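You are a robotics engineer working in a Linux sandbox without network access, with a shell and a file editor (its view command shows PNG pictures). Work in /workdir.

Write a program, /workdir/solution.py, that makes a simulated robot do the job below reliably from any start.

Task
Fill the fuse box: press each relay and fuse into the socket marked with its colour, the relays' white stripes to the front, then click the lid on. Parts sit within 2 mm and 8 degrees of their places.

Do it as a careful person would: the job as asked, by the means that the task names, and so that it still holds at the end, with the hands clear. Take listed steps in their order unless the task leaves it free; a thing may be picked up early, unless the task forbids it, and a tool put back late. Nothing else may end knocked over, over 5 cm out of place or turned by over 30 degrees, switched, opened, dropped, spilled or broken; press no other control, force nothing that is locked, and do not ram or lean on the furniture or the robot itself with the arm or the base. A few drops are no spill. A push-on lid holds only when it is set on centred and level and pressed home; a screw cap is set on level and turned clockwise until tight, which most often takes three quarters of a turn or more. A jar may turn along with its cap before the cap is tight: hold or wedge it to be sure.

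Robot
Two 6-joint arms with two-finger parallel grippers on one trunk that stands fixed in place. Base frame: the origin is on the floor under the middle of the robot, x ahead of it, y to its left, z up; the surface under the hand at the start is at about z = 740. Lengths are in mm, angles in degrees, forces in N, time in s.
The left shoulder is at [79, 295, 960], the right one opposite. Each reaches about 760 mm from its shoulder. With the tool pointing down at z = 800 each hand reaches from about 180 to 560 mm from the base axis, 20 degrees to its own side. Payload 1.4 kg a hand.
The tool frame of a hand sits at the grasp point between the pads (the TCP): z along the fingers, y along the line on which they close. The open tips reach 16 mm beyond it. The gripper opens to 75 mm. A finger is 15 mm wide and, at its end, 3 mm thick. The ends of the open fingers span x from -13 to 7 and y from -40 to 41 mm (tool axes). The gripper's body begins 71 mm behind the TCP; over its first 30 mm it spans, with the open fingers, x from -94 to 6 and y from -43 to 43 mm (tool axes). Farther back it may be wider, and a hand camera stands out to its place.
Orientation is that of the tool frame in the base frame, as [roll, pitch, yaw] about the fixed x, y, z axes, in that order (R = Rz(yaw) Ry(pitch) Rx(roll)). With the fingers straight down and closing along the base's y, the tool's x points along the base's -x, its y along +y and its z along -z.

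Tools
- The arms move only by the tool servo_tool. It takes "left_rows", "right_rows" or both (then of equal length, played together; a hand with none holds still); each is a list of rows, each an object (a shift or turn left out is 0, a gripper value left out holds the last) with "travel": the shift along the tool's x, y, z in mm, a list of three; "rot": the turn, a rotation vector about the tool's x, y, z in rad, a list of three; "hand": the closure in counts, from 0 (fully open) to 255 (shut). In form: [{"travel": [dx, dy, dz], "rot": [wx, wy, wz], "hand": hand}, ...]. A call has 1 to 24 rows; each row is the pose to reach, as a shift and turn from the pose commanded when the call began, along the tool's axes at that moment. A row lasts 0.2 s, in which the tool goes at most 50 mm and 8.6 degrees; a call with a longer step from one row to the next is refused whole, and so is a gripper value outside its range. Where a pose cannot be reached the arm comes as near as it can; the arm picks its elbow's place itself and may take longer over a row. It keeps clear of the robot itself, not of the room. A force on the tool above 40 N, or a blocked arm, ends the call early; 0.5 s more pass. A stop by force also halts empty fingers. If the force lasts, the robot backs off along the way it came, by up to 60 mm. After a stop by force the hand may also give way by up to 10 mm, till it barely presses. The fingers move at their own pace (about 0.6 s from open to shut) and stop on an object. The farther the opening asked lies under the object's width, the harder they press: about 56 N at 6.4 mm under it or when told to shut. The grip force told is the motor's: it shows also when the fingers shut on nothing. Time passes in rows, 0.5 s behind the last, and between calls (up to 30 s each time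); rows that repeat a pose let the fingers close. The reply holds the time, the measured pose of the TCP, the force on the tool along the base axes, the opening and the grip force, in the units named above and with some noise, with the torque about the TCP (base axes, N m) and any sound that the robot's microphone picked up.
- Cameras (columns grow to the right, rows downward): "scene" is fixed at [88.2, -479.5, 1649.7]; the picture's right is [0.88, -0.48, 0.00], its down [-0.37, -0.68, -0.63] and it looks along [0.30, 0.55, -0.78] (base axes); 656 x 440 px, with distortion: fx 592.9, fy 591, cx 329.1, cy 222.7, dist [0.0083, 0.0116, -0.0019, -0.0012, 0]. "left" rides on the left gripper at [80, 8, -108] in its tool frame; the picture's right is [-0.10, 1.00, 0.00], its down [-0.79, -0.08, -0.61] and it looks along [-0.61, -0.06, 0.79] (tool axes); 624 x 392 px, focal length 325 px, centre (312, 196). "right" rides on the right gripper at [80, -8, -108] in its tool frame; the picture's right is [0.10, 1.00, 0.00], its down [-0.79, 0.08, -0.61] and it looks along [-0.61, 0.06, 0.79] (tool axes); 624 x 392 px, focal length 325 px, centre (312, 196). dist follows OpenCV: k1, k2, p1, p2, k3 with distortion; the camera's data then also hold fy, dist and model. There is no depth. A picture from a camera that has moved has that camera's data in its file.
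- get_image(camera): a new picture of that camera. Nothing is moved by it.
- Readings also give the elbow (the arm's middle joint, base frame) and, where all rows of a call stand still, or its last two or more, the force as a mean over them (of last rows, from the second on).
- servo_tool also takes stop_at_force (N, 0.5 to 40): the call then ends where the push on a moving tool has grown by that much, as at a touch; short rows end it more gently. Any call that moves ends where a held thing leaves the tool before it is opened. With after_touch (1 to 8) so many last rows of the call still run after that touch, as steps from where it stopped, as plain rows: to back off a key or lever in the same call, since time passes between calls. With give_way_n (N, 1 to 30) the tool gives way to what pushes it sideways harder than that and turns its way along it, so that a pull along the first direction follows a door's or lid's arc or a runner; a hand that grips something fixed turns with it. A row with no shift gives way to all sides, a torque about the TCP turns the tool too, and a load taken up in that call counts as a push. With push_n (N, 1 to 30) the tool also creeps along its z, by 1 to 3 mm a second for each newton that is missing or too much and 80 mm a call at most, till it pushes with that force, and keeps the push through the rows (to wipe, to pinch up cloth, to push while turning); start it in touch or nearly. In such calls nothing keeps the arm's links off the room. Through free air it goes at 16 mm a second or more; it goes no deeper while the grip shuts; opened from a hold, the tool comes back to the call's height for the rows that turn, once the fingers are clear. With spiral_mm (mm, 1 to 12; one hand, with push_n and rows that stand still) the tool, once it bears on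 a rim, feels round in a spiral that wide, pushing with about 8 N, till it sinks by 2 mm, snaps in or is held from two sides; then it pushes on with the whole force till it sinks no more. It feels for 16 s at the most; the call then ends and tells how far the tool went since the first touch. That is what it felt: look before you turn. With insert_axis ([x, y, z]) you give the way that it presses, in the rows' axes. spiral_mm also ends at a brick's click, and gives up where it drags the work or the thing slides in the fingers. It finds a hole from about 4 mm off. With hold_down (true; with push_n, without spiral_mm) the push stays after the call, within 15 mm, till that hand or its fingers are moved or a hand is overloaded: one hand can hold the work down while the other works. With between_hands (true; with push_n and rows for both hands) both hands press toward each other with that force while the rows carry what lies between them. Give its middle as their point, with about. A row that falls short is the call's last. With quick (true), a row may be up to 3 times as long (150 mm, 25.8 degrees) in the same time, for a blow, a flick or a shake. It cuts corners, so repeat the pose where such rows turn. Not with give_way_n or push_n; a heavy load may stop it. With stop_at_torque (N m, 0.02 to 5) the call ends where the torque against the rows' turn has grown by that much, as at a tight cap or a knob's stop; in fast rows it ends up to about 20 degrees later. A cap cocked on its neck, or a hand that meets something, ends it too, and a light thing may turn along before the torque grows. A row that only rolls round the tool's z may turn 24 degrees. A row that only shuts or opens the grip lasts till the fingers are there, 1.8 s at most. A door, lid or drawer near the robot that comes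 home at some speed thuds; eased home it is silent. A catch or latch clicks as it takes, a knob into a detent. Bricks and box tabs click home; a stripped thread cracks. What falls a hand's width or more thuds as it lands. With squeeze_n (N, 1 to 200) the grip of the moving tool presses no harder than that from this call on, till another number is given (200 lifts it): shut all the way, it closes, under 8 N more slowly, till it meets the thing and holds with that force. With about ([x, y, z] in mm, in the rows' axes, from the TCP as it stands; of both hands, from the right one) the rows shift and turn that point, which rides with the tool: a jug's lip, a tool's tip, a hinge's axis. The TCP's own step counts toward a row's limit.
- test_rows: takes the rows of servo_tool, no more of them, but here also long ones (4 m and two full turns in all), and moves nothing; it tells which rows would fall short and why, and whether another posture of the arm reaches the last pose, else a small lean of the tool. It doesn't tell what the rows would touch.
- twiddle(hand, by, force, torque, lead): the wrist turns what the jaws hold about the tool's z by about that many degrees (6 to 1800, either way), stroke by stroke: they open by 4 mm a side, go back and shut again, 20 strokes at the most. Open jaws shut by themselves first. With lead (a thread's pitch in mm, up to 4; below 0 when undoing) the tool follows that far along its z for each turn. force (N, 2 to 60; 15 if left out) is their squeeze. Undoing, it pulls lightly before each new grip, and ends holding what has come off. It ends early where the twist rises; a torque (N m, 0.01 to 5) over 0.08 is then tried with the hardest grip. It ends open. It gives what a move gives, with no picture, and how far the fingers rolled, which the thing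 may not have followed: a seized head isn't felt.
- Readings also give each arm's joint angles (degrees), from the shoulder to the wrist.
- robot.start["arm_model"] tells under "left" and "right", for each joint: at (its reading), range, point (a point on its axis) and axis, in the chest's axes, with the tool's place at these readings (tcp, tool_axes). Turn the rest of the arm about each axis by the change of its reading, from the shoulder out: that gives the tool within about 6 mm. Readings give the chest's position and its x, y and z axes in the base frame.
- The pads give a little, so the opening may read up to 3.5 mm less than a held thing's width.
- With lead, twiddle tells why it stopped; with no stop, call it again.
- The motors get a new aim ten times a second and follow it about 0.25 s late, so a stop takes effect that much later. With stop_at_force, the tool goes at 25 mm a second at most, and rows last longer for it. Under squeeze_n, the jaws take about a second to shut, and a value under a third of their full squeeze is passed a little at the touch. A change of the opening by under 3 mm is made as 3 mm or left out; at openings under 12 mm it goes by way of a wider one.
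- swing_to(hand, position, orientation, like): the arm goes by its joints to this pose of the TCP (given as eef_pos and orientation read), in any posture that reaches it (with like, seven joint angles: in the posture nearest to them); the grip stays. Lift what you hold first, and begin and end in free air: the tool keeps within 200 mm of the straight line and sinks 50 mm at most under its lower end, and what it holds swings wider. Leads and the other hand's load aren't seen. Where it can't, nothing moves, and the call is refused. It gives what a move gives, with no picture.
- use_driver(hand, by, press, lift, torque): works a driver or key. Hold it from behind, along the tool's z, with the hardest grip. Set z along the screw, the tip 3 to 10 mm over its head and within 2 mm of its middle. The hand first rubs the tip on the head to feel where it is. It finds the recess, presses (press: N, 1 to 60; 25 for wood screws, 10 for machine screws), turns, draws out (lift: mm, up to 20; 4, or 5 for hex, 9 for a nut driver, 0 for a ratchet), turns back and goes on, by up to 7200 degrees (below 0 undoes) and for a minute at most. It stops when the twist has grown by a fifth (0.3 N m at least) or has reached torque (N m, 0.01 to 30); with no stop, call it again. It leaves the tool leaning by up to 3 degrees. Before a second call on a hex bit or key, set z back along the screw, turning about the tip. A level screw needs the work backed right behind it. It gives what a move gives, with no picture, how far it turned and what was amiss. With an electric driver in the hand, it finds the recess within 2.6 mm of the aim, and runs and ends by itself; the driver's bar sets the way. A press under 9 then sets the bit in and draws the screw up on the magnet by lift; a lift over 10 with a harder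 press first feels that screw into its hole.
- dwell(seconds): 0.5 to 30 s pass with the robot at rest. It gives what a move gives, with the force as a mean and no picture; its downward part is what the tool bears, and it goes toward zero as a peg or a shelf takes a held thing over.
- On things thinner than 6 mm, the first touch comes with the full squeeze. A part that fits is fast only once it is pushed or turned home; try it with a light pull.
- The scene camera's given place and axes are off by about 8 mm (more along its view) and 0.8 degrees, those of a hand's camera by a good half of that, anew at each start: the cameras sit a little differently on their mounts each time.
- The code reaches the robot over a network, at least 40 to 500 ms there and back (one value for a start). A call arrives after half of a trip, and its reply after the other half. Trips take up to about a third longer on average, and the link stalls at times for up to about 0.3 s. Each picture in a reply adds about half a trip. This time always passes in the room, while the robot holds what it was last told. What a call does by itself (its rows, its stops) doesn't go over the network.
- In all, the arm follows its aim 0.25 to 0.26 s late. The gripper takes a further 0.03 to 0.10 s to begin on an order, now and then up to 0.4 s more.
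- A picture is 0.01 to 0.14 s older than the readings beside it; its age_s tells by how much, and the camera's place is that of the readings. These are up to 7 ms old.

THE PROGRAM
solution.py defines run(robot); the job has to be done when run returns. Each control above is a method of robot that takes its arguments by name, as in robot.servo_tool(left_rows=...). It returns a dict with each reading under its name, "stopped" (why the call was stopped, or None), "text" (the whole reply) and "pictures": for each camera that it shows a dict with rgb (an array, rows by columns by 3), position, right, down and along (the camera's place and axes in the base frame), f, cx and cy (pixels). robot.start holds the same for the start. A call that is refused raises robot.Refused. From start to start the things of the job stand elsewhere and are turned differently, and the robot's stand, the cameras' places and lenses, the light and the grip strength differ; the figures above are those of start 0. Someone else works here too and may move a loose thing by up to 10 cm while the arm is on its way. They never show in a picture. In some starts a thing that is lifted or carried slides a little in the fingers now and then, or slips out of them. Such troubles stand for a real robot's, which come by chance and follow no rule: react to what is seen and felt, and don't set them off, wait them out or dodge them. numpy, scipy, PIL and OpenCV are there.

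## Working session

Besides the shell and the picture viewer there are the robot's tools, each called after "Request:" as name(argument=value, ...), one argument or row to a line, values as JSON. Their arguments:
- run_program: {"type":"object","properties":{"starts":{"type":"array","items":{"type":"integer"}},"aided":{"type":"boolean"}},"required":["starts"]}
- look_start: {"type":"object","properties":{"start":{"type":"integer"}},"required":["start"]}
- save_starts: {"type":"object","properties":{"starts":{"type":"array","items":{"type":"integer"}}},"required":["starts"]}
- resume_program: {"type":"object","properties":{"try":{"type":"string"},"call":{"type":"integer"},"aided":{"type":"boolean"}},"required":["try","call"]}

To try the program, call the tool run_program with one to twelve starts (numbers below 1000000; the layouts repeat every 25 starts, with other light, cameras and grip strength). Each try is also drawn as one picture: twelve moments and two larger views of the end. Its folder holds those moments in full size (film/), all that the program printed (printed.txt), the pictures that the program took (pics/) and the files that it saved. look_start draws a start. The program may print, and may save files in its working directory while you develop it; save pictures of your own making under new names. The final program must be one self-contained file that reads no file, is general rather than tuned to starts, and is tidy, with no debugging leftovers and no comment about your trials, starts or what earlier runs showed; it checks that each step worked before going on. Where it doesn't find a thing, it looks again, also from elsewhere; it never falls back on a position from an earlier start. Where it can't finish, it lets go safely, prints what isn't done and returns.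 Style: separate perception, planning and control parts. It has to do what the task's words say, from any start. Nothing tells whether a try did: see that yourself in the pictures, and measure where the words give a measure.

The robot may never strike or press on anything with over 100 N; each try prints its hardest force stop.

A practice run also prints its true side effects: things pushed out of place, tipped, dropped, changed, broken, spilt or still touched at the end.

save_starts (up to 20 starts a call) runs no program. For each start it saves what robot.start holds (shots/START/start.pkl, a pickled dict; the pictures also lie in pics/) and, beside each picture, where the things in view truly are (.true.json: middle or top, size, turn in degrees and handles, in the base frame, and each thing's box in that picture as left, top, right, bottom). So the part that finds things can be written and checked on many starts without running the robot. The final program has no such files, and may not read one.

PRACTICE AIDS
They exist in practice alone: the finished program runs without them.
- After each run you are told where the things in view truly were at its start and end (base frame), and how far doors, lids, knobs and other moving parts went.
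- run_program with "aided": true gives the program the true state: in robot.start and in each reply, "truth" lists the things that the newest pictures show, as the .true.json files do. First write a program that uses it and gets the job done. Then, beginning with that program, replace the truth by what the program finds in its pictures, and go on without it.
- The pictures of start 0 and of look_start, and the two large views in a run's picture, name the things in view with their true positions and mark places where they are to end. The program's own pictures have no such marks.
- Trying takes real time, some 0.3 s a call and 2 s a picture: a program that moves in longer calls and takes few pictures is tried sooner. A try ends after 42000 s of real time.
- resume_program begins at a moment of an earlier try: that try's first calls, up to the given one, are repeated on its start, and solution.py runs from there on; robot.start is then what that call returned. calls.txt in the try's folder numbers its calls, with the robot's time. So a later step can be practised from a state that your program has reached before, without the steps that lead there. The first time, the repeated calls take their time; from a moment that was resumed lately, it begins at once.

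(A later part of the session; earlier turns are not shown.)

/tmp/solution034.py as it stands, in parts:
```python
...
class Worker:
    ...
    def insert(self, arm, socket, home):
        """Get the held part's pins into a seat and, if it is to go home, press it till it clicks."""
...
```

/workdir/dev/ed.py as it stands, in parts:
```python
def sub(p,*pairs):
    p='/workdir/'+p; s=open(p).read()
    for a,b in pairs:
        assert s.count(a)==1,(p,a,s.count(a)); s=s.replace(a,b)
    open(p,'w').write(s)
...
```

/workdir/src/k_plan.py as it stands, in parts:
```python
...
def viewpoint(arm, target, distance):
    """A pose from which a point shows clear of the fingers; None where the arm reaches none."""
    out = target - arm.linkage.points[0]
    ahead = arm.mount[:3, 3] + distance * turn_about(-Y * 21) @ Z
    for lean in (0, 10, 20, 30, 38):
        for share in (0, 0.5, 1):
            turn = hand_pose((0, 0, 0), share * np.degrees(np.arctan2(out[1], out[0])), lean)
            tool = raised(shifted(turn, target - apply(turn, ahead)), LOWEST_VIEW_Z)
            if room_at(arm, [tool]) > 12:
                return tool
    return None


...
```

```bash
cd /workdir; cat dev/z_lid.py; echo ------; cat dev/t106.py; echo ------; cat dev/rp.py; echo ------; cat dev/dbg.py; echo -----; cat dev/t103.py; echo ----; cat dev/t104.py; echo ----; cat dev/ed.py dev/mk.sh
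```

```text
# experiment: the robot itself first puts the lid far off, then closes the empty box
FAR={0:(715,460,0),2:(700,470,-7),3:(655,420,21),5:(690,395,-3),16:(715,380,-19),10:(725,390,15),4:(600,528,8),14:(715,290,0)}
def lid_step(w):
    w.free_hands()
    if w.lid.fast: return False
    w.survey()
    if not hasattr(w,'shoved'):
        w.find(w.lid); w.shoved=True
        near=min(FAR,key=lambda s:np.linalg.norm(np.array(STARTS[s])-w.lid.latest[:2,3])+np.abs(FAR[s][2]-yaw_of(w.lid.latest)))
        x,y,yaw=FAR[near]; far=level_pose((x,y,w.lid.latest[2,3]),yaw)
        arm,grasp,room=plan_lid(w.arms,w.lid.latest,far,LID_LEANS+EXTRA_LID_LEANS,8); say('SHOVE',far[:3,3],_desc(grasp),room)
        w.lift_lid(arm,grasp,Z-0.8*X); w.set_down(arm,far,LID_TRAVEL_Z); w.park(arm); w.lid.__init__()
    w.close_lid(); return True
STARTS={0:(620,428),2:(620,404),3:(561,395),5:(596,365),16:(617,359),10:(630,350),4:(590,429),14:(620,220)}
Worker.step=lid_step
hook(Worker,'lift_lid',before=lambda w,a,g,*s: say('LID',a.side,_desc(g),s,[t['centre']+[t['yaw']] for t in RB[0].truth or [] if 'lid' in t['name']]))
hook(Worker,'lid_rest',lambda r,w: say('REST',P6(r)))
------
exec(open('/workdir/dev/lib.py').read())
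S=start(int(sys.argv[1])); w=Worker(FakeRobot(S))
xs,ys=np.arange(200,741,30),np.arange(660,-661,-20)
G=np.array([[(x,y,755.) for y in ys] for x in xs]); n=np.zeros(G.shape[:2],int)
for t in bench_targets(np.array([450,0,740.]))[1:]:
    arm=w.nearest_arms(t)[0]; tool=viewpoint(arm,t,300.)
    if tool is None: print(t[:2],None); continue
    v=View(S['pictures'][arm.side],arm.balance); cover_hand(v,arm.mount,75)
    c=apply(inverse(tool@arm.mount),G); px=v.pixels(c)
    ok=v.usable(px)&v.usable(px+(0,-12))&v.usable(px+(0,12))&v.usable(px+(12,0))&v.usable(px-(12,0))&(c[...,2]>20)&(np.linalg.norm(c,axis=2)<480); n+=ok
for x,row in list(zip(xs,n))[::-1]: print(x,''.join('.123456789'[min(k,9)] for k in row))
print('    y=660 .. -660')
------
"""replay(run,last,patch): run a logged try's own build against its log; patch(G,L,rb) may hook things"""
import sys,pickle,os,cv2,numpy as np
def replay(run,last,patch,src=None):
    src=open(src or f'/workdir/runs/{run}/solution.py').read()
    L=pickle.load(open(f'/workdir/runs/{run}/log.pkl','rb')); os.makedirs('/tmp/rp'+run,exist_ok=True); os.chdir('/tmp/rp'+run)
    S=pickle.load(open(f'/workdir/shots/{run.split("start")[1]}/start.pkl','rb'))
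    class Done(BaseException): pass
    class R:
        start=S; Refused=type('Refused',(Exception,),{}); i=0
        def __getattr__(s,name):
            def call(**kw):
                e=L[s.i]; s.i+=1
                if e['n']>last: raise Done
                assert e['name']==name,(e['n'],name); r=e['r']
                if name=='get_image': r=dict(r,pictures={c:{**p,'rgb':cv2.imdecode(p['rgb'],1)} for c,p in r['pictures'].items()})
                return r
            return call
    G={'__name__':'sol'}; exec(src,G); rb=R()
    exec(open('/workdir/dev/lib.py').read().split('def overlay')[1].split('def readpose')[0].join(['def overlay','']),G)
    patch(G,L,rb)
    try: G['run'](rb)
    except Done: pass
    return G
------


# ---- dev instrumentation
import pickle, time, traceback
np.set_printoptions(suppress=True,precision=2,linewidth=200)
LOG=[]; RB=[None]
class Rec:
    def __init__(s,robot): s.r=robot; s.start=robot.start; s.Refused=robot.Refused; s.last=robot.start; s.truth=robot.start.get('truth'); s.n=0
    def __getattr__(s,name):
        def call(**kw):
            r=getattr(s.r,name)(**kw); s.n+=1
            q=r
            if name=='get_image':
                q=dict(r); q['pictures']={c:{**p,'rgb':cv2.imencode('.png',p['rgb'])[1]} for c,p in r['pictures'].items()}
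            LOG.append(dict(name=name,kw=kw,r=q,last=s.last,n=s.n))
            if name=='get_image': s.truth=r.get('truth')
            elif name!='test_rows':
                s.last=r
                x=[l for l in r['text'].split('\n') if not l.startswith(('left_','right_','chest','time_s','left joints','right joints','stops so'))]
                if x: say('REPLY',x)
            return r
        return call
def P6(T): return np.r_[T[:3,3],turn_vector(T)]
TRACE=open('trace.txt','w')
_print=print
def say(*a): _print(f'[{RB[0].n} {RB[0].last["time_s"]:.0f}s]',*a,flush=True,file=TRACE)
def print(*a): _print(*a); say('PRINT',*a)
def hook(owner,name,after=None,before=None):
    isdict=isinstance(owner,dict); old=owner[name] if isdict else getattr(owner,name)
    def new(*a,**k):
        if before: before(*a,**k)
        r=old(*a,**k)
        if after: after(r,*a,**k)
        return r
    if isdict: owner[name]=new
    else: setattr(owner,name,new)
def mark(**k):
    if LOG: LOG[-1].setdefault('marks',[]).append(k)
def _sight(f,t,arm,view,**k):
    say('  see',t.name,arm.side,*((P6(t.latest),'sup %.2f'%f.support,f.count,'sag',arm.sag[:2]) if f else ('NONE',)))
    mark(what='sight',name=t.name,seen=f and f.seen,mount=arm.mount,camera=arm.camera,gap=arm.gap,seats=[(s.holds,s.rise) for s in t.seats])
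hook(Thing,'sight',_sight)
def _track(f,l,arm,view):
    say('  held',P6(inverse(l.first)@l.grip),'sup %.2f'%f.support,f.count)
    mark(what='track',first=l.first,grip=l.grip,mount=arm.mount,colour=l.pieces[0].colour,width=l.width)
hook(Load,'track',_track)
hook(Arm,'calibrate',lambda r,a,v: say('  mount',a.side,P6(inverse(a.told_mount)@inverse(a.mount_fits[-1].seen))[:3],'%.2f'%a.mount_fits[-1].support))
hook(Worker,'find',lambda r,w,t,*a,**k: say('FOUND',t.name,[s.label or s.holds for s in t.seats]))
hook(Worker,'carry',before=lambda w,c: say('CARRY',c.arm.side,c.source.holds,'from',c.source.thing.name,c.source.place,'to',c.socket,'lean',c.lean,'room %.0f'%c.room))
hook(Worker,'held_in',lambda r,w,a,t: say('  inbox',None if r is None else P6(r),'F',a.force,'lead',(a.aim-a.read)[:3,3]))
hook(Worker,'take',lambda r,w,a,t,lo,g,*x,**k: say('  took',None if r is None else P6(g@r),'gap',a.gap))
hook(Worker,'press',lambda r,w,a,h: say('  pressed',r,[(e['n'],e['r'][a.side+'_ft_force'][2]) for e in LOG[-8:] if e['name']=='servo_tool']))
hook(Worker,'check_seat',lambda r,w,a,s: say('  seat',s,'(%s)'%s.label,s.holds,'rise %.1f'%s.rise,s.fast))
hook(Worker,'try_entry',lambda r,w,a,s,e,o,l: say('ENTRY',s.kind.name,a.side,'swept' if e is SWEPT else 'aimed',o,l,None if r is None else P6(r)))
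hook(Worker,'feel_pins',lambda r,w,a,s: say('FELT',P6(inverse(a.load.first)@a.load.grip)))
hook(Worker,'read_again',before=lambda w,k: say('READ AGAIN',k.name))
def _true(name): return [(t['centre'],t['yaw'],t['tilt']) for t in RB[0].truth or [] if t['name']==name and (t['tilt']>20 or not 763<t['centre'][2]<790)]
hook(Worker,'search',lambda r,w,k,c: say('STRAY',c,k.name,w.stray and (P6(w.stray.latest),'pins',-(w.stray.latest@w.stray.local)[:3,2]),_true(c+' '+k.name)))
hook(Scan,'note_seat',lambda r,sc,k,c: r and say('IN SEAT',[(str(s),round(s.rise,1)) for t in sc.things for s in t.seats if s.holds==c and not s.done]))
hook(Scan,'identify',lambda r,sc,k,c,sp: say('  identify',sp,r and P6(r.latest)))
def _desc(t):
    f=np.cross(t[:3,1],Z); return 'yaw %.0f lean %.0f'%(np.degrees(np.arctan2(f[1],f[0])),np.degrees(np.arcsin(t[:3,2]@unit(f))))
def _regrasp(r,R,arms,seats,O,st):
    m=R.first_move
    say('REGRASP',m and (m[0].side,m[2],_desc(st.latest@st.local@m[1]),'->',str(m[3]) if isinstance(m[3],Seat) else (m[3][:3,3],-m[3][:3,2],_desc(m[3]@m[1])),R.worth))
hook(Regrasp,'__init__',_regrasp)
hook(Worker,'drag',before=lambda w,st,a,t,sh: say('DRAG',a.side,_desc(st.latest@t),sh))
_run=run
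def run(robot):
    RB[0]=Rec(robot); t0=time.process_time()
    try: _run(RB[0])
    except Exception: say('CRASH',traceback.format_exc()); _print('CRASH')
    finally:
        say('END cpu %.0f'%(time.process_time()-t0),'pictures',sum(e['name']=='get_image' for e in LOG))
        pickle.dump(LOG,open('log.pkl','wb'))
-----
from rp import *
ims=[];labs=[]
def patch(G,L,rb):
    oldfit=G['Thing'].fit; oldm=G['Thing'].matches; lastfit=[None]
    def m(t,fit): lastfit[0]=fit; return oldm(t,fit)
    G['Thing'].matches=m
    def fit(t,arm,view,**k):
        lastfit[0]=None; r=oldfit(t,arm,view,**k)
        if t.name=='fuse box' and rb.i>300:
            f=lastfit[0]
            if f:
                nb=len(t.body()); o=f.edges.owner
                print(rb.i,'ok' if r else 'NO','sup %.2f'%f.support,f.count,'print %.2f of %d'%(f.found[o<nb].mean(),(o<nb).sum()),'parts %.2f of %d'%(f.found[o>=nb].mean(),(o>=nb).sum()),G['P6'](arm.camera@f.seen))
                if rb.i in(340,342,349): ims.append(G['overlay'](view,[f],2,crop=(60,0,560,260),gamma=.8)); labs.append(rb.i)
        return r
    G['Thing'].fit=fit
G=replay('036_start119',364,patch)
G['montage'](ims,1,'a',labs)
----
from rp import *
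def patch(G,L,rb):
    old=G['Worker'].fetch_lid
    def f(w):
        home=w.box.latest@G['LID_HOME']; np.set_printoptions(precision=1,suppress=True)
        for a in w.arms:
            for name,p in (('lid',w.lid.latest),('home',home),('own home',w.box.pose(a)@G['LID_HOME'])):
                print(a.side,name,G['P6'](p),a.sag,np.array([G['room_at'](a,[p@G['lid_grasp'](l)],G['LID_TRAVEL_Z']) for l in (22,26,30,34,38,42,46)]))
        raise SystemExit
    G['Worker'].fetch_lid=f
replay('036_start123',400,patch)
----
def sub(p,*pairs):
    p='/workdir/'+p; s=open(p).read()
    for a,b in pairs:
        assert s.count(a)==1,(p,a,s.count(a)); s=s.replace(a,b)
    open(p,'w').write(s)
def cut(p,a,b,new):
    p='/workdir/'+p; s=open(p).read(); assert s.count(a)==1,(a,s.count(a)); i=s.index(a); j=s.index(b,i) if b else len(s)
    open(p,'w').write(s[:i]+new+s[j:])
#!/bin/bash
cd /workdir; cat src/[a-y]_*.py "$@" > solution.py; python -m py_compile solution.py
```

```bash
cd /workdir; cat runs/034_start120/printed.txt | head -40; grep -n -i "stop\|force" runs/034_start120/calls.txt | head -20; sed -n 1,6p runs/034_start120/calls.txt | cut -c1-200; grep -n "LID_LEANS\|def plan_lid" -A3 keep/src030t/k_plan.py | head -30
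```

```text
Setback: the fingers missed the yellow fuse.
Setback: the fingers missed the yellow fuse.
Setback: the fingers missed the yellow fuse.
Setback: the fingers missed the yellow fuse.
Setback: the fingers missed the yellow fuse.
Setback: the fingers missed the yellow fuse.
Setback: the yellow fuse isn't where it was.
Setback: the yellow fuse doesn't go into fuse place 2 of the fuse holder.
Setback: the yellow fuse wasn't found.
Not done: fuse place 6 of the fuse box isn't filled; the lid isn't on.
1 4.3 s servo_tool
2 4.4 s get_image
3 9.8 s servo_tool
4 14.2 s servo_tool
5 14.3 s get_image
6 19.9 s servo_tool
6:LEANS, STEEP_LEANS, LID_LEANS = (20, 24, 28, 32, 36, 16, 12, 8), (0, -8), (26, 30, 34, 38, 42, 46)
7-ROOM, LEAST_ROOM = 36.0, 3.0
8-
9-
--
123:def plan_lid(arms, box, lid):
124-    """The arm that has the most room to bring the lid onto the box, and its grasp."""
125-    def lean_of(arm):
126-        ends = np.array([lid.pose(arm), box.pose(arm) @ LID_HOME])
127:        return choose_lean(lambda lean: room_at(arm, ends @ lid_grasp(lean), LID_TRAVEL_Z), LID_LEANS)
128-
129-    lean, _, arm = max(((*lean_of(arm), arm) for arm in arms), key=lambda option: option[1])
130-    return arm, lid_grasp(lean)
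```

```bash
cd /workdir; grep -n "REGRASP\|STRAY\|PRINT\|took\|DRAG" runs/036_start120/trace.txt | head -40; ls runs | tail -30; cat dev/lib.py | head -60
```

```text
21:[18 38s] STRAY yellow fuse (array([ 474.27, -234.67,  748.13,    0.  ,    0.  ,   29.85]), 'pins', array([-0.5 ,  0.87, -0.  ])) [([483.0, -224.0, 744.0], 29.0, 90)]
22:[18 38s] REGRASP ('right', 30.0, 'yaw 120 lean -37', '->', (array([ 370. , -161. ,  744.5]), array([-0., -1., -0.]), 'yaw -90 lean -37'), np.float64(-5.345483928665459))
25:[23 61s] PRINT Setback: the yellow fuse isn't where it was.
27:[28 71s] STRAY yellow fuse (array([ 506.44, -189.78,  747.58,    0.  ,    0.  ,   30.81]), 'pins', array([-0.51,  0.86, -0.  ])) [([514.0, -183.0, 744.0], -61.0, 90)]
28:[28 71s] REGRASP ('right', 30.0, 'yaw 121 lean -22', '->', (array([ 370. , -161. ,  744.5]), array([-0., -1., -0.]), 'yaw -90 lean -22'), np.float64(-5.345483928665459))
31:[34 95s]   took [-6.16 -5.4   0.22  0.12 -0.11 -1.05] gap 28.2
33:[44 120s] STRAY yellow fuse (array([ 369.67, -147.54,  747.66,    0.  ,    0.  ,  179.4 ]), 'pins', array([-0.01, -1.  , -0.  ])) [([381.0, -154.0, 744.0], 87.0, 90)]
34:[44 120s] REGRASP ('left', 30.0, 'yaw -91 lean 45', '->', 'fuse place 4 of the fuse box', np.float64(6.654516071334541))
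37:[51 149s]   took [-0.74 -1.33  0.25 -0.32 -0.1  -0.29] gap 28.8
55:[74 190s]   took [-0.38 -0.24  1.76 -0.05  0.1   0.06] gap 8.0
70:[92 217s]   took [-1.45  0.05 -1.57  0.11  0.06 -0.32] gap 27.0
83:[109 247s]   took [-1.08 -0.03 -2.43  0.15  0.48 -0.09] gap 27.2
98:[129 281s]   took [-0.09 -0.48  0.78  0.36  0.04  0.14] gap 27.2
111:[146 311s]   took [-0.18  1.04  0.57  0.27 -0.29  0.14] gap 27.2
126:[166 343s]   took [-1.37 -0.58  0.24  0.15  0.02 -0.07] gap 27.0
141:[185 373s]   took [-1.42 -0.18  1.18  0.1   0.18  0.21] gap 27.0
156:[204 402s]   took [-0.58  0.62  0.52  0.08  0.24 -0.11] gap 27.0
176:[228 442s]   took [ 2.11  0.49  2.32 -0.1  -0.32  0.14] gap 8.0
194:[251 485s]   took [-0.18 -0.68  0.98 -0.23  0.14 -0.01] gap 8.0
209:[269 512s]   took [-0.29  0.82  0.4  -0.19  0.03  0.06] gap 8.0
229:[294 556s]   took [ 1.01 -0.24  0.22  0.02 -0.45 -0.06] gap 8.0
249:[318 596s]   took [-0.06  1.3  -0.18 -0.03 -0.01 -0.02] gap 8.0
264:[336 624s]   took [-1.   -0.6  -0.39  0.21  0.15 -0.23] gap 8.0
289:[366 676s]   took [ 0.45  0.16  1.41 -0.04 -0.01 -0.04] gap 8.0
309:[390 715s]   took [-0.18  0.4   0.77 -0.02 -0.12  0.09] gap 8.0
325:[410 746s]   took [-0.39  0.66  0.57  0.24  0.27  0.07] gap 67.5
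334:[424 780s] PRINT All relays and fuses are in and the lid is on.
031_start10
031_start14
031_start16
031_start2
031_start3
031_start4
031_start5
032_start10
032_start14
032_start16
032_start5
033_start13
033_start7
034_start112
034_start113
034_start114
034_start115
034_start116
034_start117
034_start118
034_start119
034_start120
034_start121
034_start122
034_start123
036_start114
036_start119
036_start120
036_start123
037_start120
import glob, pickle, json, sys, time, os
for _f in sorted(glob.glob('/workdir/src/[a-y]_*.py')): exec(compile(open(_f).read(),_f,'exec'))
np.set_printoptions(suppress=True,precision=2,linewidth=200)
def start(s): return pickle.load(open(f'/workdir/shots/{s}/start.pkl','rb'))
def truth(s):
    d={}
    for c in ['scene','left','right']:
        for t in json.load(open(f'/workdir/shots/{s}/pics/000_{c}.true.json'))['things']: d[(t['name'],tuple(t['centre']))]=t
    return list(d.values())
def overlay(view,fits,sc=2,crop=None,gamma=1):
    im=(255*(np.clip(view.rgb,0,255)/255)**gamma).astype(np.uint8)[:,:,::-1].copy()
    im=cv2.resize(im,None,fx=sc,fy=sc,interpolation=cv2.INTER_CUBIC)
    cov=cv2.resize(view.covered,None,fx=sc,fy=sc,interpolation=cv2.INTER_NEAREST)
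    cs,_=cv2.findContours(cov,cv2.RETR_LIST,cv2.CHAIN_APPROX_NONE); cv2.drawContours(im,cs,-1,(255,128,0),1)
    for f in fits:
        if f is None or not f.count: continue
        px=view.pixels(apply(f.seen,f.edges.points))
        for p,ok in zip(px,f.found):
            cv2.circle(im,tuple(np.round(((p+.5)*sc-.5)*16).astype(int).tolist()),int(16*max(.7,sc/4)),(0,255,0) if ok else (0,0,255),-1,cv2.LINE_AA,4)
    if crop: im=im[crop[1]*sc:crop[3]*sc,crop[0]*sc:crop[2]*sc]
    return im
def montage(ims,cols,name='a',labels=None):
    h=max(i.shape[0] for i in ims); w=max(i.shape[1] for i in ims)
    ims=[np.pad(i,((0,h-i.shape[0]),(0,w-i.shape[1]),(0,0))) for i in ims]
    for i,l in zip(ims,labels or []): cv2.putText(i,str(l),(4,16),0,.55,(0,255,255),2)
    while len(ims)%cols: ims.append(np.zeros_like(ims[0]))
    cv2.imwrite(f'/workdir/view/{name}.png',np.vstack([np.hstack(ims[i:i+cols]) for i in range(0,len(ims),cols)]))
def readpose(r,side): return pose(r[side+'_eef_pos'],Rotation.from_euler('xyz',r[side+'_orientation'],degrees=True).as_matrix())
COL={Relay:['grey','grey','black','purple','black'],Fuse:['yellow','yellow','green','green','orange','orange','red','blue']}
def mounts(S):
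    M={};B={}
    for side in ('left','right'):
        B[side]=colour_balance(S['pictures'][side])
        v=View(S['pictures'][side],B[side]); nom=inverse(readpose(S,side))@v.told
        M[side]=inverse(fit_fingers(v,nom,75).seen)
    return M,B
def load_log(run):
    L=pickle.load(open((glob.glob(f"/workdir/runs/{run}/log.pkl") or glob.glob(f"/workdir/runs/{run}*/log.pkl"))[0],'rb'))
    for e in L:
        if e['name']=='get_image':
            for p in e['r']['pictures'].values():
                if p['rgb'].ndim<3: p['rgb']=cv2.imdecode(p['rgb'],1)
    return L
class FakeRobot:
    def __init__(s,S): s.start=S
def P6(T): return np.r_[T[:3,3],turn_vector(T)]
```

```bash
cd /workdir; ls runs/037_start120 runs/034_start120; cat runs/037_start120/printed.txt | head; grep -n "REGRASP\|STRAY\|PRINT\|took\|DRAG\|REPLY" runs/037_start120/trace.txt | cut -c1-260 | head -40; cat dev/pics.py; cat dev/show.py
```

```text
runs/034_start120:
calls.txt
film
film.png
pics
printed.txt
solution.py

runs/037_start120:
calls.txt
film
film.png
pics
printed.txt
solution.py
[476.2, -214.7, 789.6] [-175.4, -35.9, -62.5] [29.9, 45.3, 0.0, 102.0, 28.7, 126.0, -90.4] [239.9, -196.0, 1146.0] [0.1, -0.4, 2.2] [0.06, 0.06, 0.02]
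[477.0, -216.5, 787.7] [-175.3, -36.4, -62.7] [0.0, -1.0, 5.9] [0.41, 0.19, 0.09] None
[477.4, -218.0, 785.5] [-175.1, -37.3, -63.2] [-1.6, -1.7, 5.5] [0.39, 0.07, 0.08] None
[477.6, -219.3, 783.9] [-174.8, -37.8, -63.5] [-3.5, -2.7, 9.2] [0.9, 0.2, 0.29] None
[477.6, -219.2, 783.2] [-175.0, -38.0, -63.4] [-6.4, -4.9, 16.9] [1.85, 0.33, 0.73] None
"""montage of a clean run's pictures by call number: pics.py RUN COLS n,n [scale]"""
import sys,cv2,numpy as np,glob
run,cols=sys.argv[1],int(sys.argv[2]); ims=[]; sc=float(sys.argv[4]) if len(sys.argv)>4 else 1
calls=[int(l.split()[0]) for l in open(f'/workdir/runs/{run}/calls.txt') if 'get_image' in l]
files=sorted(glob.glob(f'/workdir/runs/{run}/pics/*.png'),key=lambda f:int(f.split('/')[-1].split('_')[0]))[3:]
for n in map(int,sys.argv[3].split(',')):
    i=max(i for i,c in enumerate(calls) if c<=n)
    im=cv2.resize(cv2.imread(files[i]),None,fx=sc,fy=sc,interpolation=cv2.INTER_AREA); cv2.putText(im,f'{calls[i]} '+files[i].split('/')[-1],(4,16),0,.5,(0,255,255),2); ims.append(im)
while len(ims)%cols: ims.append(0*ims[0])
cv2.imwrite('/workdir/view/a.png',np.vstack([np.hstack(ims[i:i+cols]) for i in range(0,len(ims),cols)]))
exec(open('/workdir/dev/lib.py').read())
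ims=[];labs=[]
for a in sys.argv[2:]:
    run,ns=a.split(':'); L={e['n']:e for e in load_log(run)}
    for n in map(int,ns.split(',')):
        while L[n]['name']!='get_image': n-=1
        ims.append(list(L[n]['r']['pictures'].values())[0]['rgb'][:,:,::-1].copy()); labs.append(f'{run} {n}')
montage(ims,int(sys.argv[1]),'a',labs)grep: runs/037_start120/trace.txt: No such file or directory
```

```bash
cd /workdir; python dev/t106.py 119; cat dev/t105.py; grep -n "black relay" runs/034_start119/printed.txt | head
```

```text
[290. 130.] None
[ 290. -420.] None
[290. 420.] None
740 1111111..1222333321222134444433321133344444422222244332222.11111121
710 2211111112222244422222214445433322233334455322222344422222111112222
680 1222111112223334432222224565444322334456765432233455444333111122221
650 1122211112333444543322346556655532235566556433433454443332111222211
620 1112222112333444443343345555555433245555555434443244533332122222112
590 21111111.1222344432333214566445434455445654334433355543322111111222
560 1221111112223334422222224565443322223335655433333344332222111112221
530 1222211111222333433222245545544323333455455544343343332221111222211
500 1122221111222233333333344444544443345454445545553323322221112222211
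470 11111111..111122322333213333244445544323334244444232211111.11111111
440 .11111111111111222222222233333333333332233333333322211111111111111.
410 .11111111111111122222222222223333333333222333333322111111111111111.
380 ..111111111111112222222221122223333333321133333333211111111111111..
350 ..............1111111111....2222333333111112222211111..............
320 ..................................1111111111111....................
290 ...................................1111111111......................
260 .......................11111111111111111111........................
230 .......................1111111111111111111.........................
200 .......................11111111111111111...........................
    y=660 .. -660
import sys,json,glob,numpy as np
run=sys.argv[1]; P=np.array(eval(sys.argv[2]),float)
calls=[(int(l.split()[0]),l.split()[1]) for l in open(f'/workdir/runs/{run}/calls.txt') if 'get_image' in l]
files=sorted(glob.glob(f'/workdir/runs/{run}/pics/*.json'),key=lambda f:int(f.split('/')[-1].split('_')[0]))[3:]
out=[]
for (n,t),f in zip(calls,files):
    j=json.load(open(f)); d=P-j['position']; x,y,z=(d@j[k] for k in('right','down','along'))
    u,v=312+325*x/z,196+325*y/z
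    if n>=int(sys.argv[3]) and z>0 and 0<u<624 and 0<v<260: out.append(f'{n}({t}s {u:.0f},{v:.0f} d{np.linalg.norm(d):.0f})')
print(' '.join(out))
1:Setback: the black relay slipped out of the fingers.
2:Setback: the black relay has moved.
3:Setback: the black relay wasn't found.
6:Setback: the black relay wasn't found.
7:Setback: the black relay wasn't found.
```

```bash
cd /workdir; python - <<'E'
import sys; sys.path.insert(0,'dev')
from ed import *
sub('src/k_plan.py',("    for lean in (0, 10, 20, 30, 38):","    for lean in (0, 10, 20, 30, 38, -10, -20):"))
E
python dev/t106.py 119; python dev/t106.py 120
```

```text
740 1111111..1222333321222134444433321133344444422222244332222.11111121
710 2211111112222244422222214445433322233334455322222344422222111112222
680 1222111112223334432222224565444322334456765432233455444333111122221
650 1122211112333444543322346556655532235566556433433454443332111222211
620 1112222112333444443343345555555433245555555434443244533332122222112
590 21111111.1222344432333214566445434455445654334433355543322111111222
560 1221111112223334422222224565443322223335655433333344332222111112221
530 1222211111222333433222245545544323333455455544343343332221111222211
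500 1122221111222233333333344444544443345454445545553334433332112222211
470 11111111.1222343422333214444355545544324434244444243322222.11111122
440 1211111111222334422222223455544433333333555433333233222221111111221
410 1222111111222233432222224444454333333454445543333222222221111122221
380 1122221111222233433323334334433333334454335444433322222221112222211
350 1111111...11112322233322122233323344442333233333211221111..11111111
320 .111111111111112212222212221111.1122222233222221111111111111111111.
290 .11111111111111122222222221111111112222222222111111111111111111111.
260 .1111111111111112222222332222222222222221221111111111111111111111..
230 ...........111111111111222222222222222211111111111111111...........
200 .......................11111111111111111...........................
    y=660 .. -660
740 12111111.2222334322222224444433311233344444212211233332221.11111111
710 2221111112222244432222225544333322133335444122222244422221111111122
680 1222211111223334433222234565333322233445654222223444333221111112221
650 1122221112333444543333336556654322355566556332234454443332111222211
620 2112222212333354443444344555555422445555554434433444433332112222111
590 221111111.233455523333214565445444345445653133332344432221.11111112
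560 1222111111223334432222225564333322233345654222222344333221111111221
530 1122221111222333433322345545533222234455455422223343332221111122211
500 1122222111222233233344343444544222334454443433333333322221112222211
470 22111111..22234432333331345534443334543445312333234343222..11111112
440 1221111111222334432222235654433222233345654322222244332221111111121
410 1222211111222233433222345555543222233555555322223343322221111112221
380 1122222111222233333343334445544222234455444332233343322221111222211
350 11111111..11112322233322133334433333443333222332223321111..11111111
320 .11111111111111222222222233222222222222233212222212211111.11111111.
290 .11111111111111122222222222222222222222222222222222111111111111111.
260 ..111111111111112222222222122222222222221222222222211111111111111..
230 ...........1111111111111111122222222222111111111111111111..........
200 ...................................................................
    y=660 .. -660
```

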